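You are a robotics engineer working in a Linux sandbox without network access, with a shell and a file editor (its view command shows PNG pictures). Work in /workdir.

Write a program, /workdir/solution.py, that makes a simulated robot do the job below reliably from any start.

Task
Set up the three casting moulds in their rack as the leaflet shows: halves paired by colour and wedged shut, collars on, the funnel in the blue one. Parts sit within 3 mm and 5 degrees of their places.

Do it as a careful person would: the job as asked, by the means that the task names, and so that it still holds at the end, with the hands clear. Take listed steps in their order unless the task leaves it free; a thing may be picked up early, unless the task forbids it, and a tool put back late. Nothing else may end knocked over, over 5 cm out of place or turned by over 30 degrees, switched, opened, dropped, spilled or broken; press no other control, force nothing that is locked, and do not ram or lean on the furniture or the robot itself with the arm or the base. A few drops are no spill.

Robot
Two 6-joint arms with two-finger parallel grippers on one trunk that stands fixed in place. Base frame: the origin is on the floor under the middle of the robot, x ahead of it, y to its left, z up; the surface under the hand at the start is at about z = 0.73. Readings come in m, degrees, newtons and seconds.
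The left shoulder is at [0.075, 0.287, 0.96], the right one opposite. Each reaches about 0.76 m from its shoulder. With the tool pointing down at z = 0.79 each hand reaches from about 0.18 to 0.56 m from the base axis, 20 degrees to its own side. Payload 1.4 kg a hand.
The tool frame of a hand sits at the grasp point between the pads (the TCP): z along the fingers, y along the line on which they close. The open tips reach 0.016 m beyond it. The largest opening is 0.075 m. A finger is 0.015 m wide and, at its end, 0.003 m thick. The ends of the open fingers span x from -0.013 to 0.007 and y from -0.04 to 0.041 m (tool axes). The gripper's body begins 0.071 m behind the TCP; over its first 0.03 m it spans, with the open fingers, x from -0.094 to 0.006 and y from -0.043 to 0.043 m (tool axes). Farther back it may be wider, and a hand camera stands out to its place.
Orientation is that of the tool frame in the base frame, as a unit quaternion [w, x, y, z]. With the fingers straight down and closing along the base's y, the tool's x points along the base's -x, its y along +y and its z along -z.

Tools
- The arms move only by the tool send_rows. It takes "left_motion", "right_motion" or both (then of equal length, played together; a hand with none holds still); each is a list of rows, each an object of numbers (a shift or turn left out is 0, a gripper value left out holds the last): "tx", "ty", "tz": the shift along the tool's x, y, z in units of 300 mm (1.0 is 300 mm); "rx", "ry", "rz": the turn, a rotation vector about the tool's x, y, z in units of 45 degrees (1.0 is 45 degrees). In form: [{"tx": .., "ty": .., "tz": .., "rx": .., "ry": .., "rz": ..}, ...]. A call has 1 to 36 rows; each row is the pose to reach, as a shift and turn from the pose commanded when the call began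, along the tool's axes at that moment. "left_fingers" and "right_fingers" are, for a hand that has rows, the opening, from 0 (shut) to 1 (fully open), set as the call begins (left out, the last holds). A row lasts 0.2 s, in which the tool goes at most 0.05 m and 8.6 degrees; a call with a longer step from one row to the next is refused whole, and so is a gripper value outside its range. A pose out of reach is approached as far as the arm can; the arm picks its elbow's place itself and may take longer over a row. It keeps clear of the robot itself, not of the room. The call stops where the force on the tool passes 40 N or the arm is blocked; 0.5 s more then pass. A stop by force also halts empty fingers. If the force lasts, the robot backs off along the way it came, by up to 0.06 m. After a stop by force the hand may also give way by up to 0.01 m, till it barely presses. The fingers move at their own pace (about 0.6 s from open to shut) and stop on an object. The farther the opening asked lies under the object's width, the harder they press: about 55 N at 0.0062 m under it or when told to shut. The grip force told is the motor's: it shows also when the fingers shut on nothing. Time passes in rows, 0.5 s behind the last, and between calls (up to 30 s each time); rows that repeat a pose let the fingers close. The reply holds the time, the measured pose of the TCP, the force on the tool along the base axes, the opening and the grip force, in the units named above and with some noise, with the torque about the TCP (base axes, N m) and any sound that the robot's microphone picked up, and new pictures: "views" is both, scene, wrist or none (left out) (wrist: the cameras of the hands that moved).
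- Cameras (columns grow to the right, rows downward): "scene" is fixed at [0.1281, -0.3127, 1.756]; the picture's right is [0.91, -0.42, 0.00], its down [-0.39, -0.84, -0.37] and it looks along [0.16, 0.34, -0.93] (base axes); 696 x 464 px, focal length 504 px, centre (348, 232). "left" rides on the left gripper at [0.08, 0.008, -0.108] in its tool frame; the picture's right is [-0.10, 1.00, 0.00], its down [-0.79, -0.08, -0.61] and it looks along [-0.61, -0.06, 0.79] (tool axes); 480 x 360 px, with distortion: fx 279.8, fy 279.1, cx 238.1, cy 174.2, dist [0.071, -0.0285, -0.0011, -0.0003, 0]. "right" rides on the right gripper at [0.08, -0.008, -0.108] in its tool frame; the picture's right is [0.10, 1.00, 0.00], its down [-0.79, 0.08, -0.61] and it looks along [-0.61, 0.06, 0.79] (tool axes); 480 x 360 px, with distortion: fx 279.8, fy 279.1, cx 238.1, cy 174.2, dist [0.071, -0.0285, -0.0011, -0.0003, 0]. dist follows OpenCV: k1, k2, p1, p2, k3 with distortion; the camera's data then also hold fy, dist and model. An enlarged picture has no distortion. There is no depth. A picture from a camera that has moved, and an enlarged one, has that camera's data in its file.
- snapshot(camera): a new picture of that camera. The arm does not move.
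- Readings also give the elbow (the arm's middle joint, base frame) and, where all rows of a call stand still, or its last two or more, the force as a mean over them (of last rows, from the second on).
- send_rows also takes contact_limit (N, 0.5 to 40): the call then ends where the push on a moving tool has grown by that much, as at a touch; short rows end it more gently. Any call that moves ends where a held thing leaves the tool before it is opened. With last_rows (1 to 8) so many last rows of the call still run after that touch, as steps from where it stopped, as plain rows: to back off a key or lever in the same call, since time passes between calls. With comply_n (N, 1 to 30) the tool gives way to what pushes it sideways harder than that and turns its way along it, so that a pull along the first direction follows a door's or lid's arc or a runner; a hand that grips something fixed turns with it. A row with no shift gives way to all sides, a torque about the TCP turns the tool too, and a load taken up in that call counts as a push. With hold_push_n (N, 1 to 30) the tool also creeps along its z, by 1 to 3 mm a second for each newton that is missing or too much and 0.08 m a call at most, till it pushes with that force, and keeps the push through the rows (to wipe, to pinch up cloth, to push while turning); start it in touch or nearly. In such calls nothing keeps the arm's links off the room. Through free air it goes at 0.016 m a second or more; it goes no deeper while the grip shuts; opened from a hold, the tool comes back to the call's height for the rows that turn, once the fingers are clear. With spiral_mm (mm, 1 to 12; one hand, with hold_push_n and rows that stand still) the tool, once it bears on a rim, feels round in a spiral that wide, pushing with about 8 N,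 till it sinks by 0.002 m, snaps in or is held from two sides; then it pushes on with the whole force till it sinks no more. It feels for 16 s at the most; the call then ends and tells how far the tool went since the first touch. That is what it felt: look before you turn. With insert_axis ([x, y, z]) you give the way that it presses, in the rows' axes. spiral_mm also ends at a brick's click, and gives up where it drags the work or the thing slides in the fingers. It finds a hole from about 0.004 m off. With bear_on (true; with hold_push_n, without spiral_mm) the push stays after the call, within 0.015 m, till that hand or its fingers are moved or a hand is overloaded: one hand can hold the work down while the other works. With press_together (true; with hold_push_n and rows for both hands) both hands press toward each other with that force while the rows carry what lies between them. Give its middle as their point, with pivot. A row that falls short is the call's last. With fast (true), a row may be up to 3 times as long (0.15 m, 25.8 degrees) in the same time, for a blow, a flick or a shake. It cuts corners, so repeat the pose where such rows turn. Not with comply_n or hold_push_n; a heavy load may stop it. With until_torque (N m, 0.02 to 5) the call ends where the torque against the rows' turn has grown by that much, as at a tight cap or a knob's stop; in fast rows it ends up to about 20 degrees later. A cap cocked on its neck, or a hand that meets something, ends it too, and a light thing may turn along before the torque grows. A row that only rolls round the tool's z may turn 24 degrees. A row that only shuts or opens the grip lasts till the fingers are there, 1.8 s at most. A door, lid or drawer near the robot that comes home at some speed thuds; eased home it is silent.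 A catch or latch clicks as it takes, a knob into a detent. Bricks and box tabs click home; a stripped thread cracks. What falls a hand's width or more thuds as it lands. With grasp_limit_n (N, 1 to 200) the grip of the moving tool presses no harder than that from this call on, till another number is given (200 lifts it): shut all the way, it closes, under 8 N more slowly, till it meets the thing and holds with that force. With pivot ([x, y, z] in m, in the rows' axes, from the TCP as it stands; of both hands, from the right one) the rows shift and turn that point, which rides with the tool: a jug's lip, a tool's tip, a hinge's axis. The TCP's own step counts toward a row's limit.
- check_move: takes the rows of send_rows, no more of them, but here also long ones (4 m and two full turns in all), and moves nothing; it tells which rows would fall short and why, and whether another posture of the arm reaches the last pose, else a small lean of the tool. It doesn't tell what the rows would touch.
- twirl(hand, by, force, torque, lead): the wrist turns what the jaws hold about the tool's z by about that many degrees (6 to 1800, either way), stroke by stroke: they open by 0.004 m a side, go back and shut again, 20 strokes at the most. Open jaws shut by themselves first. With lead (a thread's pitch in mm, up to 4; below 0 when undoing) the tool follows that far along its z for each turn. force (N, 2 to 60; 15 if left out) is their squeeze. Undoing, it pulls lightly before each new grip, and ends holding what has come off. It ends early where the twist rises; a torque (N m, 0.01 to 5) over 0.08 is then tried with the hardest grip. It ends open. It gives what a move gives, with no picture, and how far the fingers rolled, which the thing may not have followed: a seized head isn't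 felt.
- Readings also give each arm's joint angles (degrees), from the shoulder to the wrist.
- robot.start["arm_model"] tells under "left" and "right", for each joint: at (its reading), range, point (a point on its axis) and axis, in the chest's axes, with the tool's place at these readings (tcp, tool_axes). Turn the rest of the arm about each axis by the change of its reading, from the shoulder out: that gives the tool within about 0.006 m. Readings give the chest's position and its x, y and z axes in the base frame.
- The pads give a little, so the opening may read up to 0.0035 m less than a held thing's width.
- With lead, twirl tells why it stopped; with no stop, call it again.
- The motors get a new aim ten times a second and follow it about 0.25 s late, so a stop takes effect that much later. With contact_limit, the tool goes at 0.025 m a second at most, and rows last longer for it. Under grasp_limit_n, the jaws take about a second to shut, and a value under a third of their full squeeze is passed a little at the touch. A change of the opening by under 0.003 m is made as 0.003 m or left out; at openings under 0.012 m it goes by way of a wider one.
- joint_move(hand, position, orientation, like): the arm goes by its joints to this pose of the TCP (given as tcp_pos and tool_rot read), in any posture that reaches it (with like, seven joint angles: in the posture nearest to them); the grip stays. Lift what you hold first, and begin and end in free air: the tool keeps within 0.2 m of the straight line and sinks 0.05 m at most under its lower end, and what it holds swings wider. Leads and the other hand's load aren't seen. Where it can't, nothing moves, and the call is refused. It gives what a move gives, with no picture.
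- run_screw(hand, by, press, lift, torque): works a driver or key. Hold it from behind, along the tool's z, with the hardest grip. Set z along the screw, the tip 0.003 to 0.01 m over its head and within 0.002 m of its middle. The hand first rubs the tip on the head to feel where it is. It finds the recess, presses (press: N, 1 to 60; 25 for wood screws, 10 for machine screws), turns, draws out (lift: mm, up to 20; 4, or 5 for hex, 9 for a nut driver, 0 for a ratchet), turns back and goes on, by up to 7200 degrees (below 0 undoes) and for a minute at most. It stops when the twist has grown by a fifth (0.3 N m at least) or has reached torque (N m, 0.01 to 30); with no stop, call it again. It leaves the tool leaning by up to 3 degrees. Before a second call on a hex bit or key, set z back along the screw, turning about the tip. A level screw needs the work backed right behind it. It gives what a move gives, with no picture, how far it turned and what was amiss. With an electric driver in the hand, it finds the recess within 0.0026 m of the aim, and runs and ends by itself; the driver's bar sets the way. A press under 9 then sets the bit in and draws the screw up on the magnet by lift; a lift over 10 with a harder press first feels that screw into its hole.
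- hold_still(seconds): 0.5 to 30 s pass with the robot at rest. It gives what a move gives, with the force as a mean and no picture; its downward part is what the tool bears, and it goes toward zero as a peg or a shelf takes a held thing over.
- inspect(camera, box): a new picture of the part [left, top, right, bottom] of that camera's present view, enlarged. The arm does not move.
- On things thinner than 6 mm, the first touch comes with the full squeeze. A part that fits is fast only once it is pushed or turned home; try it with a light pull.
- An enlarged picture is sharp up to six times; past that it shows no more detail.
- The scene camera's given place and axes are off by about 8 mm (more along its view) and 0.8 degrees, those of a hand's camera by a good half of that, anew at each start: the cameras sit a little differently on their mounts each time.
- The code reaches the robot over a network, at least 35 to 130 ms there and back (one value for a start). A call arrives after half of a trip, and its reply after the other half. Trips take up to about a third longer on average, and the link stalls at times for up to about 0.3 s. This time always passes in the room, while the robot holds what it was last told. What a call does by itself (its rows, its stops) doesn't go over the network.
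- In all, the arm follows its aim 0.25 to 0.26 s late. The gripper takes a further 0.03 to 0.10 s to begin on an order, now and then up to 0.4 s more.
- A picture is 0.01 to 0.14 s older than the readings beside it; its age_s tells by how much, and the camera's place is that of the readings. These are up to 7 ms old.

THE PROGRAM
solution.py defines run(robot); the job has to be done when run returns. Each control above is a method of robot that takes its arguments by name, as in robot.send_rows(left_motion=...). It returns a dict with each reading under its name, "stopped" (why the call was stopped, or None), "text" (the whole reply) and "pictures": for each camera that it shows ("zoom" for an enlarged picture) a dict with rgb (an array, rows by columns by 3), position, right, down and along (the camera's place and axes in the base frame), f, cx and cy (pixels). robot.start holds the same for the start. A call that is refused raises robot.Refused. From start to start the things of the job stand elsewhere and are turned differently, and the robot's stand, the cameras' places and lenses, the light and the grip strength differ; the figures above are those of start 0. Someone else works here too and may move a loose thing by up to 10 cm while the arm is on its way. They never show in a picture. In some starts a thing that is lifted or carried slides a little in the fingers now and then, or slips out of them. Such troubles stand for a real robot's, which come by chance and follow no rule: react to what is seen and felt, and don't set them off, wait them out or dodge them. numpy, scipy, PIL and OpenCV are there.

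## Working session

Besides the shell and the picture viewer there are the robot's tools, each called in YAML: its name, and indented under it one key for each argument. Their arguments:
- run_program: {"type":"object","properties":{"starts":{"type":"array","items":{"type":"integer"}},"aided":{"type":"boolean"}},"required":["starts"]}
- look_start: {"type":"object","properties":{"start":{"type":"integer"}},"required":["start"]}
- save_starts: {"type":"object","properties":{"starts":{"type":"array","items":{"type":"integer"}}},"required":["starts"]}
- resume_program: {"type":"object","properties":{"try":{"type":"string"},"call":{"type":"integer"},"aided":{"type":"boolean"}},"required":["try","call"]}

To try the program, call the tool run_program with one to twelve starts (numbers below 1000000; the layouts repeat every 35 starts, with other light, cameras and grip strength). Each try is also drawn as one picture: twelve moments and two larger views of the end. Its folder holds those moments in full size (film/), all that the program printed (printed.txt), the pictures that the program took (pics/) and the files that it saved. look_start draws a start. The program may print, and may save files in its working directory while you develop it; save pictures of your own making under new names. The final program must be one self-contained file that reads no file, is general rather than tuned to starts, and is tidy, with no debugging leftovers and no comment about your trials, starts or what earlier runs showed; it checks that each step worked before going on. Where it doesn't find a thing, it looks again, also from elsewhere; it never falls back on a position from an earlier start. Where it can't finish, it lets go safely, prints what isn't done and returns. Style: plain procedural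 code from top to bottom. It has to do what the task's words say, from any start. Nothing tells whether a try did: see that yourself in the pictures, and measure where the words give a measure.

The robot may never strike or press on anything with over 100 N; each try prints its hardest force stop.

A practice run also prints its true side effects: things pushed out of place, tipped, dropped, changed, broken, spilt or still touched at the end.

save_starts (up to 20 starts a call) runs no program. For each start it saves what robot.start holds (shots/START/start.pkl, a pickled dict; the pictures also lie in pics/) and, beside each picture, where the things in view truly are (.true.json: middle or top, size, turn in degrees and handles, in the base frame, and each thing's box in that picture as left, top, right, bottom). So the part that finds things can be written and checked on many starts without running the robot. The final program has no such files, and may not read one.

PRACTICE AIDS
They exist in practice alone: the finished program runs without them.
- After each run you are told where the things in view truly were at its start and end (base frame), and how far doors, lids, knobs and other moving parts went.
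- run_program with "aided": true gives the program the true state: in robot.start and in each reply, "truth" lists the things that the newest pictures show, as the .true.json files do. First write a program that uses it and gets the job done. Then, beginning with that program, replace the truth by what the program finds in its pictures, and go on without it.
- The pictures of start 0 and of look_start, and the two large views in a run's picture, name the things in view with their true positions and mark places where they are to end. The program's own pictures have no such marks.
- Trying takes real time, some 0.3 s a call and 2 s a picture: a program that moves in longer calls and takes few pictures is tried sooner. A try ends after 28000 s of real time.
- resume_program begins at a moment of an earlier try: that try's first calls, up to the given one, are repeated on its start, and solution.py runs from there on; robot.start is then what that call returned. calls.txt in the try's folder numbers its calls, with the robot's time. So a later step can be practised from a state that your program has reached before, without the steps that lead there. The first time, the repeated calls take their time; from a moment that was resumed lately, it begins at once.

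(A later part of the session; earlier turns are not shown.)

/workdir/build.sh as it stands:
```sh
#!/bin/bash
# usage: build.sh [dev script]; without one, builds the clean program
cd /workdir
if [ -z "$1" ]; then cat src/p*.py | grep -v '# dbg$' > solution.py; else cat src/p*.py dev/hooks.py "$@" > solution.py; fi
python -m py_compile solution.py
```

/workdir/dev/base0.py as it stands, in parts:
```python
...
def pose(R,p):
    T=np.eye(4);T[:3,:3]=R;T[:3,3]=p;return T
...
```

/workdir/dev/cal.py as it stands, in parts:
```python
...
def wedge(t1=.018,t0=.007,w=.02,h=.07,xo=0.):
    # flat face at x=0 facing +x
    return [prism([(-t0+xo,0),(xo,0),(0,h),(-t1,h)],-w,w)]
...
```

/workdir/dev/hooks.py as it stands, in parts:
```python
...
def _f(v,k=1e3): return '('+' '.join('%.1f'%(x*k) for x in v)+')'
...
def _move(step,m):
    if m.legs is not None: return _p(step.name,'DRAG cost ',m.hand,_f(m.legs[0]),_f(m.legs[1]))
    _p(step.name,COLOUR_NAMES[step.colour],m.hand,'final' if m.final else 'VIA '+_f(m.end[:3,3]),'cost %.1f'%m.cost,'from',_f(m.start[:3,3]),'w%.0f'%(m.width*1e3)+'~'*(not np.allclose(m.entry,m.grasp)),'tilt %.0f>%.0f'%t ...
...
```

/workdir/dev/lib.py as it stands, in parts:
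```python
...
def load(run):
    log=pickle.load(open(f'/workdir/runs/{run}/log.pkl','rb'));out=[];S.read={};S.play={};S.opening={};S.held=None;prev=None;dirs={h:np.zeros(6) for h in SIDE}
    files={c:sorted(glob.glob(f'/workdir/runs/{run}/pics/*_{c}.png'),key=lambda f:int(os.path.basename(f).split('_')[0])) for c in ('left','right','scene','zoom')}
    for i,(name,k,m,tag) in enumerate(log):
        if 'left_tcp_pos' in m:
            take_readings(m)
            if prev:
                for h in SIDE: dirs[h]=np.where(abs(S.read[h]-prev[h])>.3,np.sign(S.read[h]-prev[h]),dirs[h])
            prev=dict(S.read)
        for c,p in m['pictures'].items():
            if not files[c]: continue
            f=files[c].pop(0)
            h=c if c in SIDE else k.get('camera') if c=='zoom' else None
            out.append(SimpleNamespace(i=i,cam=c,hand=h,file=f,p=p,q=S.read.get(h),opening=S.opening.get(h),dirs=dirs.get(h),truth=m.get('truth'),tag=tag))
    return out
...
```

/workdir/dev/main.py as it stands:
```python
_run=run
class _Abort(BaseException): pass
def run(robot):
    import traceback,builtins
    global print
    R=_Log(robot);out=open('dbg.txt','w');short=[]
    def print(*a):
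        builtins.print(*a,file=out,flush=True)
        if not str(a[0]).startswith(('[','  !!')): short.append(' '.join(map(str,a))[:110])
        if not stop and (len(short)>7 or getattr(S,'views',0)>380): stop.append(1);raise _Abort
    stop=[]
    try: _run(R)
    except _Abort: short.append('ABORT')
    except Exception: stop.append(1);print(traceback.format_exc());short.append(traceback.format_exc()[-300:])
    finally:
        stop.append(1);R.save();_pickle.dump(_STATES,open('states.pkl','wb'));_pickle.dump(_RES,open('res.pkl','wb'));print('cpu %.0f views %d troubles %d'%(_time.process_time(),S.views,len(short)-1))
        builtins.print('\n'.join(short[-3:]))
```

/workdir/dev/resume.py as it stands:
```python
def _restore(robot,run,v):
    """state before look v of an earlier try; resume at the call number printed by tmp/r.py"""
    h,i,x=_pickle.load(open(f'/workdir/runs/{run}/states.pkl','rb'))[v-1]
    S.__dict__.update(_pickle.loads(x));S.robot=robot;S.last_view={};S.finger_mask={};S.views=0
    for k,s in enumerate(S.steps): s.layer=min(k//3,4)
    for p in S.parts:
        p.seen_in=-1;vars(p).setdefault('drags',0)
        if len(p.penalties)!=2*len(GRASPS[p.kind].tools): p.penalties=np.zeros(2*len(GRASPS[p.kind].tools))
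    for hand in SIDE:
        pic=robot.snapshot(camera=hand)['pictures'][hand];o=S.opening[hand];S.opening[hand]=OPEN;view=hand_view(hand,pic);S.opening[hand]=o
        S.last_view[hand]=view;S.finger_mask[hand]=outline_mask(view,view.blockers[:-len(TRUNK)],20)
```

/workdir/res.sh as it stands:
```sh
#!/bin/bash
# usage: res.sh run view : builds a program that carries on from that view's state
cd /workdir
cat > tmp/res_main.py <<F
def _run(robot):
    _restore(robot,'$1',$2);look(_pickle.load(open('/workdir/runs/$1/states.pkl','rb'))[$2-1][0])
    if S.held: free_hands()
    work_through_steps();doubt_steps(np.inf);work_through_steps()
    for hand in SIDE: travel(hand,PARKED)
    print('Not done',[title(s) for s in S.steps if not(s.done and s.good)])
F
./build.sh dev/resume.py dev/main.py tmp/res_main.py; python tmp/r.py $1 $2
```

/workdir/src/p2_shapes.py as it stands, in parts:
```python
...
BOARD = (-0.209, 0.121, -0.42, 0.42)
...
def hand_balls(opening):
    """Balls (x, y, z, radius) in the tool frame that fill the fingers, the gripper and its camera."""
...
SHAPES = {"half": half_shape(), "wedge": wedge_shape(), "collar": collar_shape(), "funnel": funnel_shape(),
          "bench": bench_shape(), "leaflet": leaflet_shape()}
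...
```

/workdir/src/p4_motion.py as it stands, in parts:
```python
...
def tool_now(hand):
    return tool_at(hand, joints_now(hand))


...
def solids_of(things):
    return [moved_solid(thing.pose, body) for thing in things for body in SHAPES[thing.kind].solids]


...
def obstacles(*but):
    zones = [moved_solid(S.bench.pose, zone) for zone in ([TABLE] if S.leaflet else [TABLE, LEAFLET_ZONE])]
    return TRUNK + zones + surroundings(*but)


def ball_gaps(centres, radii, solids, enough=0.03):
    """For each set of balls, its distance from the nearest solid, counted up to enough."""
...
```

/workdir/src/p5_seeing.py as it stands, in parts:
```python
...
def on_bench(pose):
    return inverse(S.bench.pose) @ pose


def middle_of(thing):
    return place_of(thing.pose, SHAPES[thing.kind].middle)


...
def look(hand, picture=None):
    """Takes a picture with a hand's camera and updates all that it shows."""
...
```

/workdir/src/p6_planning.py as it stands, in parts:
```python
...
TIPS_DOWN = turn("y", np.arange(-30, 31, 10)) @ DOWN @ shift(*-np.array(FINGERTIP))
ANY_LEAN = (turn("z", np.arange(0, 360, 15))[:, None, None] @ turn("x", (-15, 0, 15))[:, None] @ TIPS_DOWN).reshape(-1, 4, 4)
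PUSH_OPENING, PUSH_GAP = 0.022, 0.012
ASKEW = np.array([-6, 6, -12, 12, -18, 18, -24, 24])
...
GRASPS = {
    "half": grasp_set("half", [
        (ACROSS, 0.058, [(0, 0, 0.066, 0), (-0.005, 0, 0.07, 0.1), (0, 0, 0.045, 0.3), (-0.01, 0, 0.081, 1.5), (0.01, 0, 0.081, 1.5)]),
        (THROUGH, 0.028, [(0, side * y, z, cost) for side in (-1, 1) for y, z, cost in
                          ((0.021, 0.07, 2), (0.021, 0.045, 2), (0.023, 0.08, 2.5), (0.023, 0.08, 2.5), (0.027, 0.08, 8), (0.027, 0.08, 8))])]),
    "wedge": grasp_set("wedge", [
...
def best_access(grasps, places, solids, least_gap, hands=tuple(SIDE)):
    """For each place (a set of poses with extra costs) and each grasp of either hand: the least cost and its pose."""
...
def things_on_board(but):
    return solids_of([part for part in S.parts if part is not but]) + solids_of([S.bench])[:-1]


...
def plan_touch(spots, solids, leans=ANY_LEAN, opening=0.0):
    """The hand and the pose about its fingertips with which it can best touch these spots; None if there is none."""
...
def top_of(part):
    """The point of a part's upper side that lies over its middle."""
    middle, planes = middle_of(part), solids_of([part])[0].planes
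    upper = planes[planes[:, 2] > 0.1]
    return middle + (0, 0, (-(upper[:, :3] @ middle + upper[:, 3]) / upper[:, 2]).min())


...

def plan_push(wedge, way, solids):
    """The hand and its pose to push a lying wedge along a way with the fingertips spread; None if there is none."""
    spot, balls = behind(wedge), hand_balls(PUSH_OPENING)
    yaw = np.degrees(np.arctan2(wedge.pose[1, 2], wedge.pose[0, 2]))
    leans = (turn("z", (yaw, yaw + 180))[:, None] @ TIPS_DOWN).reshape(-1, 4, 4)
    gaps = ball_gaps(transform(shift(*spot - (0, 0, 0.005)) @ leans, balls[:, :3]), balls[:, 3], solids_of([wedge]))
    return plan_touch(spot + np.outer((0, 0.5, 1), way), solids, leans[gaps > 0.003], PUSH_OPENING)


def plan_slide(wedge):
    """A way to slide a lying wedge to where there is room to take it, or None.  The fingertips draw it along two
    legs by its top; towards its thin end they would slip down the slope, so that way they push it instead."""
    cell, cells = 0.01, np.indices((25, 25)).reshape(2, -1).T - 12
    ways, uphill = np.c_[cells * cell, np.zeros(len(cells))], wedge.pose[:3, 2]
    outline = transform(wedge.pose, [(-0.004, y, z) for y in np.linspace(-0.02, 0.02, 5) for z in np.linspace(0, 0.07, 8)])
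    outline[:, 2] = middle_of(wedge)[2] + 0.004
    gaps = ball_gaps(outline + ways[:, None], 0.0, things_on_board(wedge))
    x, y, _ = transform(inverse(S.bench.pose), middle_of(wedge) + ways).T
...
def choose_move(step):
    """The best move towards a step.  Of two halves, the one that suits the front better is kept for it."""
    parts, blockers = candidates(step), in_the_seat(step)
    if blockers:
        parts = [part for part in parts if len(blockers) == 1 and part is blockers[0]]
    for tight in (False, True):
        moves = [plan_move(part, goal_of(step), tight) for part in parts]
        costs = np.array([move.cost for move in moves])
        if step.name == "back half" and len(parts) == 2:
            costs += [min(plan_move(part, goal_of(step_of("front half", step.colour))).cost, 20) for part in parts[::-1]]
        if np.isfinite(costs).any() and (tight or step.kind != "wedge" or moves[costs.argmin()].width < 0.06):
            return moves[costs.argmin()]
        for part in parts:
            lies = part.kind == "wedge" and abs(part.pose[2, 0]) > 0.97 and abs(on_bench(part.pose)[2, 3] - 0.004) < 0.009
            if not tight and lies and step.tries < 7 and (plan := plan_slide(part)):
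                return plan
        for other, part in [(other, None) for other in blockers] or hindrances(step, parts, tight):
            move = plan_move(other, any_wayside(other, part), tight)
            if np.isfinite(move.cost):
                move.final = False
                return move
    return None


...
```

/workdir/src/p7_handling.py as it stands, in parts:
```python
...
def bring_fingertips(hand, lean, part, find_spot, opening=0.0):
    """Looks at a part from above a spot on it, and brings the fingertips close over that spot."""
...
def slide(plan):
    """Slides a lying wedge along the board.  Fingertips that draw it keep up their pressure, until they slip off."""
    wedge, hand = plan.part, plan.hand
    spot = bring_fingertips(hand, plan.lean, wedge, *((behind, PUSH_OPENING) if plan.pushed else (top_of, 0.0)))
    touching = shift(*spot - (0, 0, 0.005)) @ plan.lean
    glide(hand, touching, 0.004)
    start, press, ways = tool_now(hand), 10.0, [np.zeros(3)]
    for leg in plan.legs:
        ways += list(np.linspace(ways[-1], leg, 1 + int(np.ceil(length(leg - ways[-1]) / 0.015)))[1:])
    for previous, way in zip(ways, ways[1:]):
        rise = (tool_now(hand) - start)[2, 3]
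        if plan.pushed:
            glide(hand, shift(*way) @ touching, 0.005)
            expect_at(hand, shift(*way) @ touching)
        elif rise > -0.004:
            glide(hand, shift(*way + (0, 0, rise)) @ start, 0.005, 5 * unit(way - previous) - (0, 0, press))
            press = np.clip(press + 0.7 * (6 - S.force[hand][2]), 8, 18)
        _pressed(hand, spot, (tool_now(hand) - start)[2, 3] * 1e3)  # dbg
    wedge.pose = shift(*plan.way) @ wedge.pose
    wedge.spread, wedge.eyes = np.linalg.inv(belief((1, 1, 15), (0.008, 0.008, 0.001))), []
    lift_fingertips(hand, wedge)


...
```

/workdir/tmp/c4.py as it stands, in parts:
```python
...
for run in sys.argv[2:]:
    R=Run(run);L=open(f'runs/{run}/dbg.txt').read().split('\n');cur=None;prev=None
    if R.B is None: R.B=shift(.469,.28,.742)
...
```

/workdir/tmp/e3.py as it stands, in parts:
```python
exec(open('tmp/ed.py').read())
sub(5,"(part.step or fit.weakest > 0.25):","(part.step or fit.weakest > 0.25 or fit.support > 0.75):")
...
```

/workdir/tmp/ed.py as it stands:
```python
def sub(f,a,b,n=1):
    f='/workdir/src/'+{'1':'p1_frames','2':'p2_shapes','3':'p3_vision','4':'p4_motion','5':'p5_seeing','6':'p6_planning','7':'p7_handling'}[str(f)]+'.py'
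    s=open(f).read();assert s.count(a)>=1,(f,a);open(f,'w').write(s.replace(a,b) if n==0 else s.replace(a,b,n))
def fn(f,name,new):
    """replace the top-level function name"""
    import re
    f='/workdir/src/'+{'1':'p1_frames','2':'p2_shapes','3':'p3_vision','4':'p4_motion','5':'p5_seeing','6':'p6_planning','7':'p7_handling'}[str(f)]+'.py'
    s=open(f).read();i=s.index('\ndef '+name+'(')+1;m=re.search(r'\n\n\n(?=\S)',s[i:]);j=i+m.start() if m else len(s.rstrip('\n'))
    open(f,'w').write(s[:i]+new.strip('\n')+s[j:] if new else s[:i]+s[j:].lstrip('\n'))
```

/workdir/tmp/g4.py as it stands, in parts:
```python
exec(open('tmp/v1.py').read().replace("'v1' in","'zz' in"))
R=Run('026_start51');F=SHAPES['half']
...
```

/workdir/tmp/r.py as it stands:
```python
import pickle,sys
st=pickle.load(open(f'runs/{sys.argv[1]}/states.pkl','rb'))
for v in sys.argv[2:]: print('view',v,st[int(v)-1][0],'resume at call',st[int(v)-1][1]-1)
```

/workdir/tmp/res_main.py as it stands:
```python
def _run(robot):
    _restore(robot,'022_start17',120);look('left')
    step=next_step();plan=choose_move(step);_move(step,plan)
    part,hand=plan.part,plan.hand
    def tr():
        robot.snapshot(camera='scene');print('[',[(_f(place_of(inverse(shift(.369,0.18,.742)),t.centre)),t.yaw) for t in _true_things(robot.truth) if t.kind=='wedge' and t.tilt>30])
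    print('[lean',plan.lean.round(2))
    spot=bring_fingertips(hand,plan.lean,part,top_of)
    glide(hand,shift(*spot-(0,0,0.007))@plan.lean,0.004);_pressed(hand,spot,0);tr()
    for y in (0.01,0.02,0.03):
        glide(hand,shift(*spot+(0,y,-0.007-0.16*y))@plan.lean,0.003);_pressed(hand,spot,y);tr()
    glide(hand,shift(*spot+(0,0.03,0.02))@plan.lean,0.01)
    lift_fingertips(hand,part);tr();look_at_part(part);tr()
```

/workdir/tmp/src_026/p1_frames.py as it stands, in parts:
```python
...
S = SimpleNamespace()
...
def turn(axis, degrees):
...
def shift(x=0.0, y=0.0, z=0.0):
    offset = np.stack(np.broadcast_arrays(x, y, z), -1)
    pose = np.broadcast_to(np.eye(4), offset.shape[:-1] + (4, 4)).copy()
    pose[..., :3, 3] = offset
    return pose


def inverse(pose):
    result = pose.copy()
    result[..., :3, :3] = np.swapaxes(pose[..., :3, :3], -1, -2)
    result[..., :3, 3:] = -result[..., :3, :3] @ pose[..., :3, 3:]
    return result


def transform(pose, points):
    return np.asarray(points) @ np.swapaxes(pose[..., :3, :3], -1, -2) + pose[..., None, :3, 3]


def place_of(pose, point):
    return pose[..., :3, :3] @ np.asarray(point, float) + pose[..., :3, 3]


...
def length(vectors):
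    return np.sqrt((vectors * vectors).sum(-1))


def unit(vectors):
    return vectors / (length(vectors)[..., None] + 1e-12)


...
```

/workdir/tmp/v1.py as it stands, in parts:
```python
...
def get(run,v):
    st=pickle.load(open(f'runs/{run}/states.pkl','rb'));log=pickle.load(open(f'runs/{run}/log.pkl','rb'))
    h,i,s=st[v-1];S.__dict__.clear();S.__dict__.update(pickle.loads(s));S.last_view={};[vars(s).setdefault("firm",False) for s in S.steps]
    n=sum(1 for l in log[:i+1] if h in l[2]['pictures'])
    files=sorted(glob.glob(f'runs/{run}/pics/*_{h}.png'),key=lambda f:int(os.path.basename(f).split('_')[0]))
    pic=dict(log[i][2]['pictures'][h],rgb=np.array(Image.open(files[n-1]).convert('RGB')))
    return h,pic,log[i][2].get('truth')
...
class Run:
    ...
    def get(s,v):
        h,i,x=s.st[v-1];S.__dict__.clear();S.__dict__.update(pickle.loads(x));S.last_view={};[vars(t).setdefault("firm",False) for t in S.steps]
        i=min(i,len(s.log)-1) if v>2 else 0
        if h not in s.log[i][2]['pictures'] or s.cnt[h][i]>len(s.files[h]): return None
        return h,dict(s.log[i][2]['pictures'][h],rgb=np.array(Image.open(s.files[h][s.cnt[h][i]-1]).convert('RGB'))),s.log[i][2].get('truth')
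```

```bash
cd /workdir && cat > tmp/w1.py <<'E'
import re,glob,sys,numpy as np
rows=[]
for f in sorted(sum([glob.glob(f'runs/{r}_*/dbg.txt') for r in sys.argv[1:]],[])):
    pre=post=None;low=None;res=None;out=[]
    for l in open(f):
        m=re.search(r'CHECK wedge (\w) \((.*?)\) \((.*?)\).*TRUE \((.*?)\) (\d+)',l)
        if 'lowered' in l: low=[float(x) for x in re.search(r'deg \((.*?)\)',l).group(1).split()]
        if 'pressed 20' in l: res=[float(x) for x in re.search(r'res \((.*?)\)',l).group(1).split()]
        if m:
            v=([float(x) for x in m.group(2).split()],[float(x) for x in m.group(4).split()],int(m.group(5)),float(m.group(3).split()[0]))
            if res is None: pre=v;lw=low
            else: post=v
        elif post and 'CHECK' not in l:
            out.append('low%+.1f pre e%+.1f t%+.0f/%d res%+.1f post e%+.1f t%+.0f/%d z%+.0f'%(-lw[1],pre[0][1],pre[1][1],pre[2],res[1],post[0][1],post[1][1],post[2],post[1][2]));rows.append((-lw[1],pre[0][1],pre[1][1],res[1],post[0][1],post[1][1]));pre=post=res=None
    print(f.split('/')[1][4:],' | '.join(out))
r=np.array(rows);print(r.mean(0).round(2),r.std(0).round(2));print(np.corrcoef(r.T).round(2))
E
python tmp/w1.py 026 027
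```

```text
start36 low+1.7 pre e+1.0 t+1/0 res+3.8 post e+1.6 t+2/0 z-3 | low-0.7 pre e-0.0 t-1/2 res+1.9 post e-1.2 t-0/0 z+0 | low+0.3 pre e+0.3 t+0/0 res-3.0 post e-0.3 t+0/0 z-2
start38 low-0.6 pre e+0.8 t+0/1 res+2.9 post e+0.3 t+1/0 z+0 | low-0.6 pre e+0.3 t+0/1 res-0.3 post e-0.9 t+0/0 z-2 | low-1.4 pre e-0.9 t-1/0 res+1.7 post e-0.6 t+0/0 z-2
start40 low+0.0 pre e+0.7 t+1/1 res-0.4 post e+0.3 t+1/0 z+0 | low+0.6 pre e+1.4 t+2/3 res+2.7 post e+1.2 t+2/1 z+1 | low-0.5 pre e-1.8 t-1/5 res-2.5 post e-1.5 t-1/3 z-2
start42 low+0.2 pre e-0.1 t+0/0 res+2.2 post e-0.1 t+0/0 z+1 | low-0.8 pre e-0.9 t+0/3 res+2.6 post e+1.1 t+1/1 z-1 | low+0.4 pre e-0.3 t+0/1 res+3.0 post e+0.5 t+0/1 z-2
start51 
start52 low+0.6 pre e-0.3 t+0/3 res+2.3 post e+1.1 t+1/1 z-2 | low-0.2 pre e-1.5 t-1/2 res+3.5 post e-1.0 t+0/1 z+1 | low-0.5 pre e-0.3 t+0/1 res+2.6 post e+0.0 t+0/0 z-1
start54 low+0.7 pre e+0.5 t+1/0 res-2.8 post e+1.0 t-0/0 z+0 | low-0.3 pre e-0.4 t+0/1 res+1.2 post e+0.8 t+0/0 z-2 | low+0.2 pre e+1.0 t+1/1 res+1.8 post e+1.3 t+2/0 z-2
start61 low+0.2 pre e+0.1 t-1/1 res-1.0 post e-0.0 t-0/0 z-3 | low+0.3 pre e+0.5 t-1/1 res+2.1 post e+0.7 t-0/0 z-3 | low+0.4 pre e+0.2 t-0/2 res-0.1 post e-0.6 t-0/0 z-3
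start104 low+0.1 pre e+0.1 t-0/1 res-1.8 post e-0.3 t-0/0 z-2 | low+0.4 pre e+0.2 t+0/0 res-1.0 post e-1.0 t+0/0 z-2 | low-0.2 pre e+0.2 t-0/1 res-0.9 post e-1.3 t-1/0 z+0
start79 low-0.2 pre e-0.4 t-0/1 res+2.5 post e+0.1 t-0/0 z-2 | low-0.2 pre e-0.2 t+0/3 res+3.6 post e+0.8 t+0/1 z+0 | low-1.0 pre e-0.1 t-1/1 res-3.8 post e-0.5 t-1/0 z-1
start81 low-0.6 pre e-0.9 t+0/2 res-1.9 post e-1.8 t-1/0 z-2 | low-1.0 pre e-1.5 t-1/3 res+4.0 post e+0.9 t+0/1 z-2 | low-0.1 pre e-0.6 t+0/2 res+5.3 post e+1.4 t+1/0 z-2
start82 low-0.5 pre e+0.0 t+0/1 res+1.8 post e+0.5 t+1/1 z-2 | low-0.3 pre e-1.5 t-1/5 res+4.4 post e+1.0 t+0/2 z-1 | low-0.2 pre e-0.3 t+0/0 res+4.5 post e-0.4 t+0/0 z+0
start83 low+0.6 pre e-0.8 t-1/2 res+2.2 post e-0.5 t+0/0 z+0 | low-1.0 pre e-0.3 t+0/1 res+2.1 post e+0.4 t+1/0 z-2 | low-0.4 pre e-2.1 t-1/4 res+3.9 post e+0.5 t+0/2 z-1
start86 low-0.7 pre e-0.9 t-1/0 res+1.2 post e-0.9 t+0/0 z-2 | low-0.6 pre e-1.2 t+0/1 res-0.9 post e-1.2 t+0/1 z-2
start88 low+1.5 pre e+0.9 t+0/0 res-1.7 post e+0.5 t+0/0 z-3 | low-2.2 pre e-1.7 t-3/0 res-0.4 post e-2.5 t-2/1 z-3 | low-0.7 pre e-0.4 t-2/1 res-1.3 post e-1.8 t-2/0 z-2
start95 low-0.1 pre e+1.7 t-0/1 res+2.5 post e+1.1 t+1/0 z+1 | low+0.7 pre e+0.8 t+1/2 res+2.8 post e+1.0 t+1/1 z-2 | low-0.6 pre e-0.7 t+0/0 res+1.5 post e-0.4 t+0/0 z-1
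start98 low-0.1 pre e-0.3 t-0/1 res+1.4 post e-0.9 t-0/1 z+1 | low+0.8 pre e-0.4 t-0/4 res+5.0 post e+1.4 t+1/1 z-2 | low-0.9 pre e+1.1 t+0/2 res+2.7 post e+0.7 t+0/1 z-2
start99 low+0.3 pre e-0.3 t-0/1 res-3.1 post e-0.0 t-0/0 z+0 | low-0.7 pre e-0.3 t+0/3 res-2.6 post e-2.3 t-2/1 z-2 | low-0.9 pre e-0.3 t-1/1 res+1.4 post e+0.1 t-0/1 z-2
[-0.18 -0.2  -0.19  1.15 -0.03  0.1 ] [0.7  0.83 0.79 2.36 1.02 0.89]
[[ 1.    0.5   0.61  0.06  0.49  0.49]
 [ 0.5   1.    0.67 -0.07  0.39  0.47]
 [ 0.61  0.67  1.    0.07  0.52  0.69]
 [ 0.06 -0.07  0.07  1.    0.56  0.51]
 [ 0.49  0.39  0.52  0.56  1.    0.8 ]
 [ 0.49  0.47  0.69  0.51  0.8   1.  ]]
```

```bash
cd /workdir && python - <<'E'
import pickle,numpy as np
for run in ('027_start86','027_start88','027_start79'):
    log=pickle.load(open(f'runs/{run}/log.pkl','rb'));last={}
    print(run)
    for i,(n,k,m,a) in enumerate(log):
        for t in m.get('truth') or []:
            if 'wedge' in t['name'] and .79<t['centre'][2]<.81 and t['tilt']<8:
                key=round(t['centre'][1]/.05)
                v=tuple(t['centre'])
                if last.get(key)!=v: print('  ',i,m.get('time_s'),key,v,t['tilt'],end=';');last[key]=v
    print()
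E
ls start0/pics; python - <<'E'
import json
d=json.load(open('/workdir/shots/0/pics/000_scene.true.json'));print(d.keys());print([t for t in d['things'] if 'wedge' in t['name']][0]); print({k:v for k,v in d.items() if k!='things'})
E
```

```text
027_start86
   242 376.5 6 (0.338, 0.279, 0.8) 0;   252 393.8 6 (0.338, 0.279, 0.799) 0;   253 394.9 6 (0.338, 0.28, 0.799) 0;   254 396.1 6 (0.338, 0.28, 0.798) 0;   286 438.9 6 (0.338, 0.28, 0.799) 0;   291 442.7 4 (0.338, 0.18, 0.801) 1;   304 465.7 4 (0.338, 0.18, 0.8) 1;   306 467.8 4 (0.338, 0.18, 0.799) 1;   307 469.0 4 (0.338, 0.18, 0.798) 1;   340 519.9 4 (0.338, 0.18, 0.799) 1;   340 519.9 6 (0.338, 0.28, 0.8) 0;   508 819.1 4 (0.338, 0.18, 0.8) 0;
027_start88
   391 678.6 1 (0.579, 0.031, 0.807) 2;   393 680.9 1 (0.579, 0.031, 0.806) 2;   395 682.2 1 (0.579, 0.031, 0.807) 2;   397 683.5 1 (0.578, 0.031, 0.807) 2;   402 687.8 1 (0.579, 0.03, 0.8) 0;   413 710.4 1 (0.579, 0.03, 0.799) 0;   414 712.6 1 (0.579, 0.03, 0.798) 0;   415 715.6 1 (0.579, 0.03, 0.797) 0;   430 744.0 1 (0.579, 0.03, 0.798) 0;   441 758.8 -1 (0.506, -0.043, 0.805) 0;   443 761.0 -1 (0.506, -0.042, 0.805) 0;   451 765.9 1 (0.579, 0.03, 0.799) 0;   452 767.5 -1 (0.506, -0.043, 0.8) 0;   468 796.7 -1 (0.506, -0.043, 0.799) 0;   469 798.7 -1 (0.507, -0.043, 0.799) 0;   470 800.7 -1 (0.507, -0.043, 0.798) 1;   471 803.5 -1 (0.507, -0.043, 0.797) 1;   490 836.9 -1 (0.507, -0.043, 0.798) 1;   500 849.9 1 (0.579, 0.03, 0.8) 0;   534 898.9 -1 (0.507, -0.043, 0.799) 1;   541 908.2 -1 (0.506, -0.043, 0.799) 1;   583 970.2 -2 (0.436, -0.113, 0.8) 1;   594 993.6 -2 (0.436, -0.113, 0.799) 0;   595 995.2 -2 (0.436, -0.114, 0.798) 0;   596 997.2 -1 (0.506, -0.043, 0.8) 0;   684 1136.9 -2 (0.436, -0.114, 0.799) 0;
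027_start79
   301 535.4 4 (0.338, 0.18, 0.8) 1;   314 557.7 4 (0.338, 0.18, 0.799) 1;   316 560.2 4 (0.338, 0.18, 0.798) 0;   328 579.5 4 (0.338, 0.18, 0.799) 0;   342 595.5 2 (0.338, 0.08, 0.802) 3;   354 619.1 2 (0.338, 0.08, 0.801) 2;   357 623.5 2 (0.338, 0.08, 0.8) 1;   395 681.8 0 (0.338, -0.021, 0.801) 1;   406 707.6 0 (0.338, -0.021, 0.8) 1;   407 708.6 4 (0.338, 0.18, 0.8) 0;   408 709.8 0 (0.338, -0.021, 0.799) 0;   410 712.7 2 (0.338, 0.08, 0.801) 1;   492 847.6 0 (0.338, -0.021, 0.8) 0;
000_left.json
000_left.png
000_right.json
000_right.png
000_scene.json
000_scene.png
dict_keys(['time_s', 'things'])
{'name': 'wooden wedge', 'centre': [0.206, 0.105, 0.777], 'size': [0.04, 0.018, 0.07], 'yaw': -90.0, 'tilt': 0, 'foot_top_z': [0.742, 0.812], 'box': [281, 210, 299, 239]}
{'time_s': 0.0}
```

```bash
cd /workdir && python - <<'E'
s=open('dev/resume.py').read()
s=s.replace("""        if len(p.penalties)!=2*len(GRASPS[p.kind].tools): p.penalties=np.zeros(2*len(GRASPS[p.kind].tools))
""","""    S.penalties={k:np.zeros(2*len(g.tools)) for k,g in GRASPS.items()};vars(S).setdefault('force',{})
""")
open('dev/resume.py','w').write(s)
s=open('tmp/v1.py').read()
s=s.replace("S.last_view={};","S.last_view={};vars(S).setdefault('force',{});vars(S).setdefault('penalties',{k:np.zeros(2*len(g.tools)) for k,g in GRASPS.items()});")
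open('tmp/v1.py','w').write(s)
import pickle
for run in ('027_start86','027_start88','027_start81'):
    log=pickle.load(open(f'runs/{run}/log.pkl','rb'));print({k for l in log for k in l[2]}); print([(i,l[2][k]) for i,l in enumerate(log) for k in l[2] if 'sound' in k or 'micro' in k or 'heard' in k])
E
grep -n "S.force\|S.read=" dev/lib.py; sed -i 's/S.read={};S.play={}/S.force={};S.read={};S.play={}/' dev/lib.py; ./res.sh 027_start86 96
```

```text
{'left_grasp_force', 'chest position', "left joints allow a turn about the tool's z of", 'left_torque', 'left_tool_rot', 'right_mean force', 'truth', 'left_ft_force', 'arm_model', 'stopped', 'chest axes', 'pictures', "right joints allow a turn about the tool's z of", 'right_ft_force', 'left_tcp_pos', 'right_tool_rot', 'right_tcp_pos', 'left_elbow', 'right_elbow', 'taken', 'right_torque', 'right_joint angles', 'left_opening', 'right_grasp_force', 'left_mean force', 'left_joint angles', 'time_s', 'right_opening'}
[]
{'left_grasp_force', 'chest position', "left joints allow a turn about the tool's z of", 'left_torque', 'left_tool_rot', 'right_mean force', 'truth', 'left_ft_force', 'arm_model', 'stopped', 'chest axes', 'pictures', "right joints allow a turn about the tool's z of", 'right_ft_force', 'left_tcp_pos', 'right_tool_rot', 'right_tcp_pos', 'left_elbow', 'right_elbow', 'taken', 'right_torque', 'right_joint angles', 'left_opening', 'right_grasp_force', 'left_mean force', 'left_joint angles', 'time_s', 'right_opening'}
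[]
{'left_grasp_force', 'stopped in row 7 (left hand)', 'chest position', "left joints allow a turn about the tool's z of", 'left_torque', 'left_tool_rot', 'right_mean force', 'truth', 'left_ft_force', 'arm_model', 'stopped', 'chest axes', 'pictures', "right joints allow a turn about the tool's z of", 'right_ft_force', 'left_tcp_pos', 'right_tool_rot', 'right_tcp_pos', 'left_elbow', 'right_elbow', 'taken', 'right_torque', 'right_joint angles', 'left_opening', 'right_grasp_force', 'left_mean force', 'left_joint angles', 'time_s', 'right_opening'}
[]
24:    log=pickle.load(open(f'/workdir/runs/{run}/log.pkl','rb'));out=[];S.read={};S.play={};S.opening={};S.held=None;prev=None;dirs={h:np.zeros(6) for h in SIDE}
45:    S.__dict__.clear();S.read={};S.play={};S.opening={};S.offset={h:np.zeros(6) for h in SIDE};S.mount={h:camera_mount(h) for h in SIDE};S.mount_support={h:0 for h in SIDE};S.sightings=[];S.bench=S.leaflet=S.held=None;S.parts=[];S.table=.73;S.random=np.random.RandomState(0);S.last_view={};S.views=0;S.interest=np.where(ON_BOARD,1.,.3);S.upset=False;S.trim={h:np.zeros(6) for h in SIDE};S.steps=leaflet_steps()
view 96 left resume at call 313
```

resume_program:
  try: "027_start86"
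  call: 313
  aided: true

```text
start 86: the program ran to its end; ended at 933 s after 310 calls; force stops 0; side effects: none; picture: runs/028_start86/film.png
truly, at the start (base frame, m): blue-striped mould half middle [0.356, 0.574, 0.784], turned -94.0 degrees; blue-striped mould half middle [0.355, -0.176, 0.784], turned -14.0 degrees; wooden wedge middle [0.224, 0.326, 0.746], turned 98.0 degrees; pouring collar middle [0.297, 0.511, 0.755], turned 105.0 degrees; green-striped mould half middle [0.265, 0.582, 0.784], turned -89.0 degrees; green-striped mould half middle [0.247, -0.109, 0.784], turned 113.0 degrees; wooden wedge middle [0.206, 0.18, 0.777], turned -90.0 degrees; pouring collar middle [0.298, 0.402, 0.755], turned 86.0 degrees; yellow-striped mould half middle [0.41, 0.449, 0.784], turned 112.0 degrees; yellow-striped mould half middle [0.472, 0.224, 0.784], turned -63.0 degrees; wooden wedge middle [0.206, 0.105, 0.777], turned -90.0 degrees; pouring collar middle [0.267, 0.038, 0.755], turned 114.0 degrees; slip funnel middle [0.25, -0.185, 0.773], turned -90.0 degrees; casting rack middle [0.369, 0.18, 0.777], turned -90.0 degrees; casting mould board middle [0.325, 0.18, 0.748], turned -90.0 degrees; casting mould leaflet middle [0.632, 0.27, 0.863], turned -89.0 degrees
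truly, at the end (base frame, m): blue-striped mould half middle [0.388, 0.28, 0.804], turned -90.0 degrees; blue-striped mould half middle [0.363, 0.28, 0.804], turned 90.0 degrees; wooden wedge middle [0.338, 0.08, 0.8], turned -90.0 degrees; pouring collar middle [0.375, 0.18, 0.852], turned 147.0 degrees; green-striped mould half middle [0.388, 0.18, 0.804], turned -90.0 degrees; green-striped mould half middle [0.363, 0.18, 0.804], turned 90.0 degrees; wooden wedge middle [0.338, 0.18, 0.8], turned -90.0 degrees; pouring collar middle [0.376, 0.28, 0.852], turned 142.0 degrees; yellow-striped mould half middle [0.363, 0.08, 0.804], turned 90.0 degrees; yellow-striped mould half middle [0.388, 0.081, 0.804], turned -90.0 degrees; wooden wedge middle [0.338, 0.28, 0.801], turned -90.0 degrees; pouring collar middle [0.375, 0.08, 0.852], turned -67.0 degrees; slip funnel middle [0.376, 0.279, 0.875], turned 9.0 degrees
Not done []
cpu 80 views 89 troubles 0
```

```bash
cd /workdir; head -60 runs/028_start86/dbg.txt | cut -c1-150; python - <<'E'
import pickle
log=pickle.load(open('runs/028_start86/log.pkl','rb'));last=None
for i,(n,k,m,a) in enumerate(log[:120]):
    for t in m.get('truth') or []:
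        if 'wedge' in t['name'] and t['centre'][2]<.76 and t['centre']!=last: last=t['centre'];print(i,last,t['yaw'],end='; ')
E
```

```text
[3 v1]   CHECK wedge g (-0.2 -1.1 -0.8) (0.4 -0.3 -0.2) e0.42 u0.44 s0.71 n48 TRUE (-0.5 0.0 -2.0) 1
[3 v1] wedge DRAG cost  left (0.0 0.0 0.0) (0.0 60.0 0.0)
[10 v2]   pressed 0.5502662013787685 res (-1.2 -1.5 0.6) F [0.0, 0.0, 1.7]
[11 v2]   pressed 0.5173929285650081 res (-1.8 -1.6 -0.0) F [-1.9, -3.6, 3.3]
[12 v2]   pressed -0.9926991035519306 res (-1.0 2.0 -1.5) F [-1.1, -2.0, 1.6]
[13 v2]   pressed -4.974799521805129 res (-0.4 2.4 -4.0) F [-2.2, -1.9, 0.8]
[21 v5] wedge DRAG cost  left (-20.0 120.0 0.0) (-20.0 120.0 0.0)
[28 v6]   pressed 0.17502560194782024 res (-2.8 -1.3 0.2) F [-1.4, -2.1, 1.5]
[29 v6]   pressed -0.38277971694955504 res (-3.7 -5.1 -0.6) F [0.2, -2.6, 3.0]
[30 v6]   pressed -1.7524350923658893 res (-5.9 -4.9 -1.4) F [-2.2, -1.3, 4.5]
[31 v6]   pressed -6.506641455800821 res (-3.9 -0.5 -4.8) F [0.7, -1.4, -1.2]
[31 v6]   pressed -6.506641455800821 res (-3.9 -0.5 -4.8) F [0.7, -1.4, -1.2]
[31 v6]   pressed -6.506641455800821 res (-3.9 -0.5 -4.8) F [0.7, -1.4, -1.2]
[31 v6]   pressed -6.506641455800821 res (-3.9 -0.5 -4.8) F [0.7, -1.4, -1.2]
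[31 v6]   pressed -6.506641455800821 res (-3.9 -0.5 -4.8) F [0.7, -1.4, -1.2]
[31 v6]   pressed -6.506641455800821 res (-3.9 -0.5 -4.8) F [0.7, -1.4, -1.2]
[39 v9] wedge DRAG cost  left (-20.0 120.0 0.0) (-20.0 120.0 0.0)
[46 v10]   pressed 0.16561428489636487 res (-2.9 -2.8 0.2) F [-0.9, -1.5, 1.2]
[47 v10]   pressed -0.44795437698896823 res (-4.4 -4.7 -0.6) F [-1.4, -2.5, 3.9]
[48 v10]   pressed -1.711705046224754 res (-4.4 -0.9 -1.3) F [-1.9, -2.7, 1.6]
[49 v10]   pressed -7.97349471607911 res (-2.8 2.2 -6.3) F [-1.3, -2.3, 1.5]
[49 v10]   pressed -7.97349471607911 res (-2.8 2.2 -6.3) F [-1.3, -2.3, 1.5]
[49 v10]   pressed -7.97349471607911 res (-2.8 2.2 -6.3) F [-1.3, -2.3, 1.5]
[49 v10]   pressed -7.97349471607911 res (-2.8 2.2 -6.3) F [-1.3, -2.3, 1.5]
[49 v10]   pressed -7.97349471607911 res (-2.8 2.2 -6.3) F [-1.3, -2.3, 1.5]
[49 v10]   pressed -7.97349471607911 res (-2.8 2.2 -6.3) F [-1.3, -2.3, 1.5]
[57 v13] wedge DRAG cost  left (10.0 80.0 0.0) (80.0 80.0 0.0)
[64 v14]   pressed 1.4559412197269195 res (-1.2 0.6 1.5) F [-0.7, -1.0, 1.6]
[65 v14]   pressed 1.2283993961759165 res (-2.2 -1.8 -0.2) F [-1.1, -3.0, 3.1]
[66 v14]   pressed 1.3102113517829972 res (-4.6 -3.7 0.1) F [-0.8, -3.8, 4.8]
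[67 v14]   pressed -1.1110562268237256 res (-6.0 -3.4 -2.4) F [-2.0, -3.0, 0.3]
[68 v14]   pressed -7.21434664073306 res (-2.7 1.0 -6.1) F [1.4, -0.8, 0.1]
[68 v14]   pressed -7.21434664073306 res (-2.7 1.0 -6.1) F [1.4, -0.8, 0.1]
[68 v14]   pressed -7.21434664073306 res (-2.7 1.0 -6.1) F [1.4, -0.8, 0.1]
[68 v14]   pressed -7.21434664073306 res (-2.7 1.0 -6.1) F [1.4, -0.8, 0.1]
[68 v14]   pressed -7.21434664073306 res (-2.7 1.0 -6.1) F [1.4, -0.8, 0.1]
[68 v14]   pressed -7.21434664073306 res (-2.7 1.0 -6.1) F [1.4, -0.8, 0.1]
[68 v14]   pressed -7.21434664073306 res (-2.7 1.0 -6.1) F [1.4, -0.8, 0.1]
[81 v19] wedge yellow left VIA (29.8 -76.7 111.9) cost 17.0 from (-176.1 208.5 7.4) w40 tilt 21>21
[83 v20]   pick 0.035 seen 0.83 (-0.7 0.4 0.6) 0.3deg gap 3.2
[86 v21]   pick 0.0 seen 0.86 (0.4 0.9 1.8) 0.3deg gap 4.1
[90 v21]   grip 39.4 of 40.0, 29N res (-0.4 -1.6 -0.2)
[98 v24]   lined 0.8deg (-0.8 0.8 1.4) res (0.6 -1.1 -0.9) held 0.82 n52 bench
[100 v25]   lowered 1.0deg (-0.5 0.7 -2.1) res (0.0 0.2 4.8) F [-0.2, -0.3, 4.8] held 0.81
[105 v26] wedge yellow right VIA (-155.5 -75.0 0.0) cost 9.6 from (30.4 -77.1 112.3) w40 tilt 75>6
[108 v27]   pick 0.035 seen 0.72 (0.6 -1.1 0.8) 0.6deg gap 7.8
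[111 v28]   pick 0.0 seen 0.76 (0.6 -1.0 0.6) 1.0deg gap 7.6
[115 v28]   grip 39.0 of 40.0, 28N res (-0.7 -0.7 -2.1)
[123 v31]   lined 0.2deg (1.7 -0.6 -1.2) res (0.8 0.7 0.5) held 0.92 n71 bench
[125 v32]   lined 0.3deg (-2.4 0.7 -0.1) res (0.1 -0.7 0.2) held 0.95 n75 bench
[127 v33]   lined 0.3deg (2.9 -0.3 0.4) res (-2.0 0.6 -0.8) held 0.87 n75 bench
[129 v34]   lined 0.3deg (-2.6 0.7 -0.1) res (1.5 -1.1 0.1) held 0.95 n77 bench
[131 v35]   lined 0.6deg (1.5 0.7 0.5) res (-0.4 -0.2 -0.4) held 0.88 n75 bench
[135 v36]   lowered 1.0deg (-1.0 -1.9 -3.7) res (1.6 2.5 6.3) F [-1.6, -4.8, 3.8] held 0.89
[140 v37] wedge yellow left final cost 2.2 from (-155.5 -75.0 0.0) w40 tilt 0>0
[143 v38]   pick 0.035 seen 0.65 (4.3 1.9 -0.3) 1.9deg gap 13.5
[146 v39]   pick 0.0 UNSEEN (2.1 1.1 0.2) 0.4deg gap 16.7
[150 v39]   grip 39.4 of 40.0, 30N res (-0.5 1.2 -0.1)
[158 v42]   lined 0.5deg (2.1 -1.5 2.0) res (-1.7 1.2 -2.3) held 0.80 n74 bench
[160 v43]   lined 0.4deg (0.3 0.6 -2.4) res (0.7 -0.4 1.3) held 0.85 n73 bench
0 [0.224, 0.326, 0.746] 98.0; 10 [0.227, 0.334, 0.746] 101.0; 11 [0.226, 0.344, 0.746] 95.0; 12 [0.227, 0.348, 0.746] 97.0; 28 [0.226, 0.352, 0.746] 97.0; 29 [0.226, 0.354, 0.747] 99.0; 30 [0.226, 0.361, 0.756] 100.0; 31 [0.226, 0.359, 0.746] 102.0; 46 [0.226, 0.361, 0.746] 102.0; 47 [0.225, 0.364, 0.746] 102.0; 48 [0.223, 0.373, 0.755] 98.0; 49 [0.223, 0.371, 0.746] 99.0; 64 [0.226, 0.381, 0.746] 101.0; 65 [0.227, 0.39, 0.746] 101.0; 66 [0.227, 0.397, 0.749] 102.0; 67 [0.227, 0.399, 0.752] 102.0; 68 [0.228, 0.397, 0.746] 103.0; 89 [0.228, 0.396, 0.746] 103.0; 90 [0.227, 0.396, 0.746] 103.0; 
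```

```bash
cd /workdir && cat > tmp/e4.py <<'E'
exec(open('tmp/ed.py').read())
sub(6,"PUSH_OPENING, PUSH_GAP = 0.022, 0.012","PUSH_OPENING, PUSH_GAP = 0.022, 0.009")
fn(6,'behind','''
def behind(wedge, way):
    """The point from which the fingertips push a lying wedge along a way: off its thick end or off a side."""
    _, sideways, lengthwise = way @ wedge.pose[:3, :3]
    off_side = (-0.007, -np.sign(sideways) * (0.02 + PUSH_GAP), 0.04)
    point = off_side if abs(sideways) > abs(lengthwise) else (-0.009, 0, 0.07 + PUSH_GAP)
    return np.r_[place_of(wedge.pose, point)[:2], S.bench.pose[2, 3] + 0.011]
''')
fn(6,'plan_push','''
def plan_push(wedge, way, solids):
    """The hand and its pose to push a lying wedge along a way with the fingertips spread; None if there is none."""
    spot, balls = behind(wedge, way), hand_balls(PUSH_OPENING)
    face = wedge.pose[:2, abs(way @ wedge.pose[:3, :3]).argmax()]
    leans = (turn("z", np.degrees(np.arctan2(face[1], face[0])) + (0, 180))[:, None] @ TIPS_DOWN).reshape(-1, 4, 4)
    gaps = ball_gaps(transform(shift(*spot - (0, 0, 0.005)) @ leans, balls[:, :3]), balls[:, 3], solids_of([wedge]))
    return plan_touch(spot + np.outer((0, 0.5, 1), way), solids, leans[gaps > 0.003], PUSH_OPENING)
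''')
fn(6,'plan_slide','''
def plan_slide(wedge, least_rise):
    """A way to slide a lying wedge to where there is room to take it, or None.  The fingertips push it, or draw it
    along two legs by its top; they hold the better there, the more the legs rise towards its thick end."""
    cell, cells = 0.01, np.indices((25, 25)).reshape(2, -1).T - 12
    ways, (_, sideways, uphill) = np.c_[cells * cell, np.zeros(len(cells))], wedge.pose[:3, :3].T
    outline = transform(wedge.pose, [(-0.004, y, z) for y in np.linspace(-0.02, 0.02, 5) for z in np.linspace(0, 0.07, 8)])
    outline[:, 2] = middle_of(wedge)[2] + 0.004
    gaps = ball_gaps(outline + ways[:, None], 0.0, things_on_board(wedge))
    x, y, _ = transform(inverse(S.bench.pose), middle_of(wedge) + ways).T
    free = (gaps > np.minimum(0.007, gaps[len(gaps) // 2] + 0.2 * length(ways)) - 0.002) & (abs(y) < BOARD[3] - 0.03)
    free &= (x > BOARD[0] + 0.03) & (x < BOARD[1] - 0.03)
    drawn, pushed = unit(ways) @ uphill > least_rise, (unit(ways) @ uphill < -0.96) | (abs(unit(ways) @ sideways) > 0.96)
    ends = np.flatnonzero(free & (drawn | pushed) & (cells % 2 == 0).all(1) & (length(ways) > 0.025))
    if not len(ends):
        return None
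    grasps, solids = GRASPS["wedge"], obstacles(wedge)
    places = [SimpleNamespace(poses=shift(*ways[[end]].T) @ wedge.pose, costs=0.0) for end in ends]
    costs = best_access(grasps, places, solids, 0.003)[0] + np.tile(grasps.costs, 2)
    costs = np.sort(costs, 1)[:, :6].clip(max=6).mean(1) + 8 * length(ways[ends])
    for end in ends[costs.argsort()][:min(16, (costs < 6).sum())]:
        shares = np.linspace(0, 1, 20)[:, None, None]
        passed = np.rint(np.concatenate([cells * shares, cells + (cells[end] - cells) * shares])).astype(int)
        clear = free[(passed + 12) @ (25, 1)].all(0)
        legs = ways[[end]] + 0.7 * PUSH_GAP * unit(ways[end])
        push = pushed[end] and clear[end] and plan_push(wedge, legs[0], solids)
        if not push:
            clear &= drawn & (unit(ways[end] - ways) @ uphill > least_rise)
            legs = ways[[np.where(clear, length(ways) + length(ways[end] - ways), np.inf).argmin(), end]]
        touch = push or clear.any() and plan_touch(top_of(wedge) + np.vstack([np.zeros(3), legs]), solids)
        if touch:
            return SimpleNamespace(part=wedge, hand=touch[0], lean=touch[1], legs=legs, pushed=bool(push), way=ways[end])
    return None
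''')
sub(6,"(plan := plan_slide(part)):","(plan := plan_slide(part, 0.4) or plan_slide(part, -0.1)):")
sub(7,"    spot = bring_fingertips(hand, plan.lean, wedge, *((behind, PUSH_OPENING) if plan.pushed else (top_of, 0.0)))\n",
'''    find_spot = (lambda part: behind(part, plan.way)) if plan.pushed else top_of
    spot = bring_fingertips(hand, plan.lean, wedge, find_spot, PUSH_OPENING * plan.pushed)
''')
sub(7,"elif rise > -0.004:","elif rise > -0.0025:")
sub(7,"np.clip(press + 0.7 * (6 - S.force[hand][2]), 8, 18)","np.clip(press + 0.7 * (5 - S.force[hand][2]), 7, 13)")
sub(7,"start, press, ways = tool_now(hand), 10.0,","start, press, ways = tool_now(hand), 8.0,")
E
python tmp/e4.py; sed -i "s/_p(step.name,'DRAG cost ',m.hand,_f(m.legs\[0\]),_f(m.legs\[1\]))/_p(step.name,'DRAG','push' if m.pushed else 'draw',m.hand,*map(_f,m.legs))/" dev/main.py; cat > tmp/p5.py <<'E'
exec(open('tmp/v1.py').read().replace("'v1' in","'zz' in"))
import re
for run in sys.argv[1:]:
    R=Run(run)
    for l in open(f'runs/{run}/dbg.txt'):
        if 'DRAG' not in l: continue
        v=int(re.search(r'v(\d+)',l).group(1));g=R.get(v)
        if not g: continue
        look(*g[:2])
        for w in [p for p in S.parts if p.kind=='wedge' and not p.step and abs(p.pose[2,0])>.97]:
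            for r in (.4,-.1):
                t=time.time();m=plan_slide(w,r)
                print(run,v,_f(place_of(on_bench(w.pose),SHAPES['wedge'].middle)),w.pose[:2,2].round(2),r,m and ('push' if m.pushed else 'draw',m.hand,[_f(x) for x in m.legs],'lean %.0f'%np.degrees(np.arccos(-m.lean[2,2]))),'%.1fs'%(time.time()-t),flush=True)
                if m: break
E
python tmp/p5.py 027_start86 027_start95 027_start104 025_start17
```

```text
027_start86 96 (-145.6 145.1 4.4) [0.98 0.14] 0.4 None 0.2s
027_start86 96 (-145.6 145.1 4.4) [0.98 0.14] -0.1 ('draw', 'left', ['(0.0 0.0 0.0)', '(0.0 60.0 0.0)'], 'lean 10') 0.3s
027_start86 100 (-142.6 163.1 3.7) [0.97 0.2 ] 0.4 ('push', 'left', ['(-21.0 126.2 0.0)'], 'lean 20') 0.2s
027_start86 105 (-142.8 186.3 3.7) [0.96 0.22] 0.4 ('push', 'left', ['(-21.0 126.2 0.0)'], 'lean 20') 0.2s
027_start95 93 (-124.9 -67.3 4.1) [ 0.04 -0.99] 0.4 ('draw', 'left', ['(30.0 -30.0 0.0)', '(0.0 -100.0 0.0)'], 'lean 0') 0.5s
027_start95 93 (-102.0 127.3 3.6) [0.97 0.17] 0.4 None 0.1s
027_start95 93 (-102.0 127.3 3.6) [0.97 0.17] -0.1 None 0.1s
027_start104 87 (-128.4 143.0 4.5) [-0.99  0.06] 0.4 ('draw', 'left', ['(-10.0 10.0 0.0)', '(-20.0 20.0 0.0)'], 'lean 0') 0.2s
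```

```bash
cd /workdir && ./res.sh 027_start86 96
```

```text
view 96 left resume at call 313
```

resume_program:
  try: "027_start86"
  call: 313
  aided: true

```text
start 86: the program ran to its end; ended at 508 s after 21 calls; force stops 0; side effects: none; picture: runs/029_start86/film.png
truly, at the start (base frame, m): blue-striped mould half middle [0.356, 0.574, 0.784], turned -94.0 degrees; blue-striped mould half middle [0.355, -0.176, 0.784], turned -14.0 degrees; wooden wedge middle [0.224, 0.326, 0.746], turned 98.0 degrees; pouring collar middle [0.297, 0.511, 0.755], turned 105.0 degrees; green-striped mould half middle [0.265, 0.582, 0.784], turned -89.0 degrees; green-striped mould half middle [0.247, -0.109, 0.784], turned 113.0 degrees; wooden wedge middle [0.206, 0.18, 0.777], turned -90.0 degrees; pouring collar middle [0.298, 0.402, 0.755], turned 86.0 degrees; yellow-striped mould half middle [0.41, 0.449, 0.784], turned 112.0 degrees; yellow-striped mould half middle [0.472, 0.224, 0.784], turned -63.0 degrees; wooden wedge middle [0.206, 0.105, 0.777], turned -90.0 degrees; pouring collar middle [0.267, 0.038, 0.755], turned 114.0 degrees; slip funnel middle [0.25, -0.185, 0.773], turned -90.0 degrees; casting rack middle [0.369, 0.18, 0.777], turned -90.0 degrees; casting mould board middle [0.325, 0.18, 0.748], turned -90.0 degrees; casting mould leaflet middle [0.632, 0.27, 0.863], turned -89.0 degrees
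truly, at the end (base frame, m): blue-striped mould half middle [0.388, 0.28, 0.804], turned -90.0 degrees; blue-striped mould half middle [0.363, 0.28, 0.804], turned 90.0 degrees; wooden wedge middle [0.227, 0.353, 0.746], turned 103.0 degrees; pouring collar middle [0.297, 0.511, 0.755], turned 105.0 degrees; green-striped mould half middle [0.388, 0.18, 0.804], turned -90.0 degrees; green-striped mould half middle [0.363, 0.18, 0.804], turned 90.0 degrees; wooden wedge middle [0.338, 0.18, 0.798], turned -90.0 degrees; pouring collar middle [0.298, 0.402, 0.755], turned 86.0 degrees; yellow-striped mould half middle [0.362, 0.08, 0.804], turned 90.0 degrees; yellow-striped mould half middle [0.388, 0.081, 0.804], turned -90.0 degrees; wooden wedge middle [0.338, 0.28, 0.799], turned -90.0 degrees; slip funnel middle [0.25, -0.185, 0.773], turned -90.0 degrees; casting rack middle [0.369, 0.18, 0.777], turned -90.0 degrees; casting mould board middle [0.325, 0.18, 0.748], turned -90.0 degrees; casting mould leaflet middle [0.632, 0.27, 0.863], turned -89.0 degrees
Traceback (most recent call last):
  File "solution.py", line 2316, in run
    try: _run(R)
         ~~~~^^^
^^^^^^^
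  File "solution.py", line 2274, in _move
    if m.legs is not None: return _p(step.name,'DRAG cost ',m.hand,_f(m.legs[0]),_f(m.legs[1]))
                                                                                    ~~~~~~^^^
IndexError: index 1 is out of bounds for axis 0 with size 1

cpu 7 views 5 troubles 1
```

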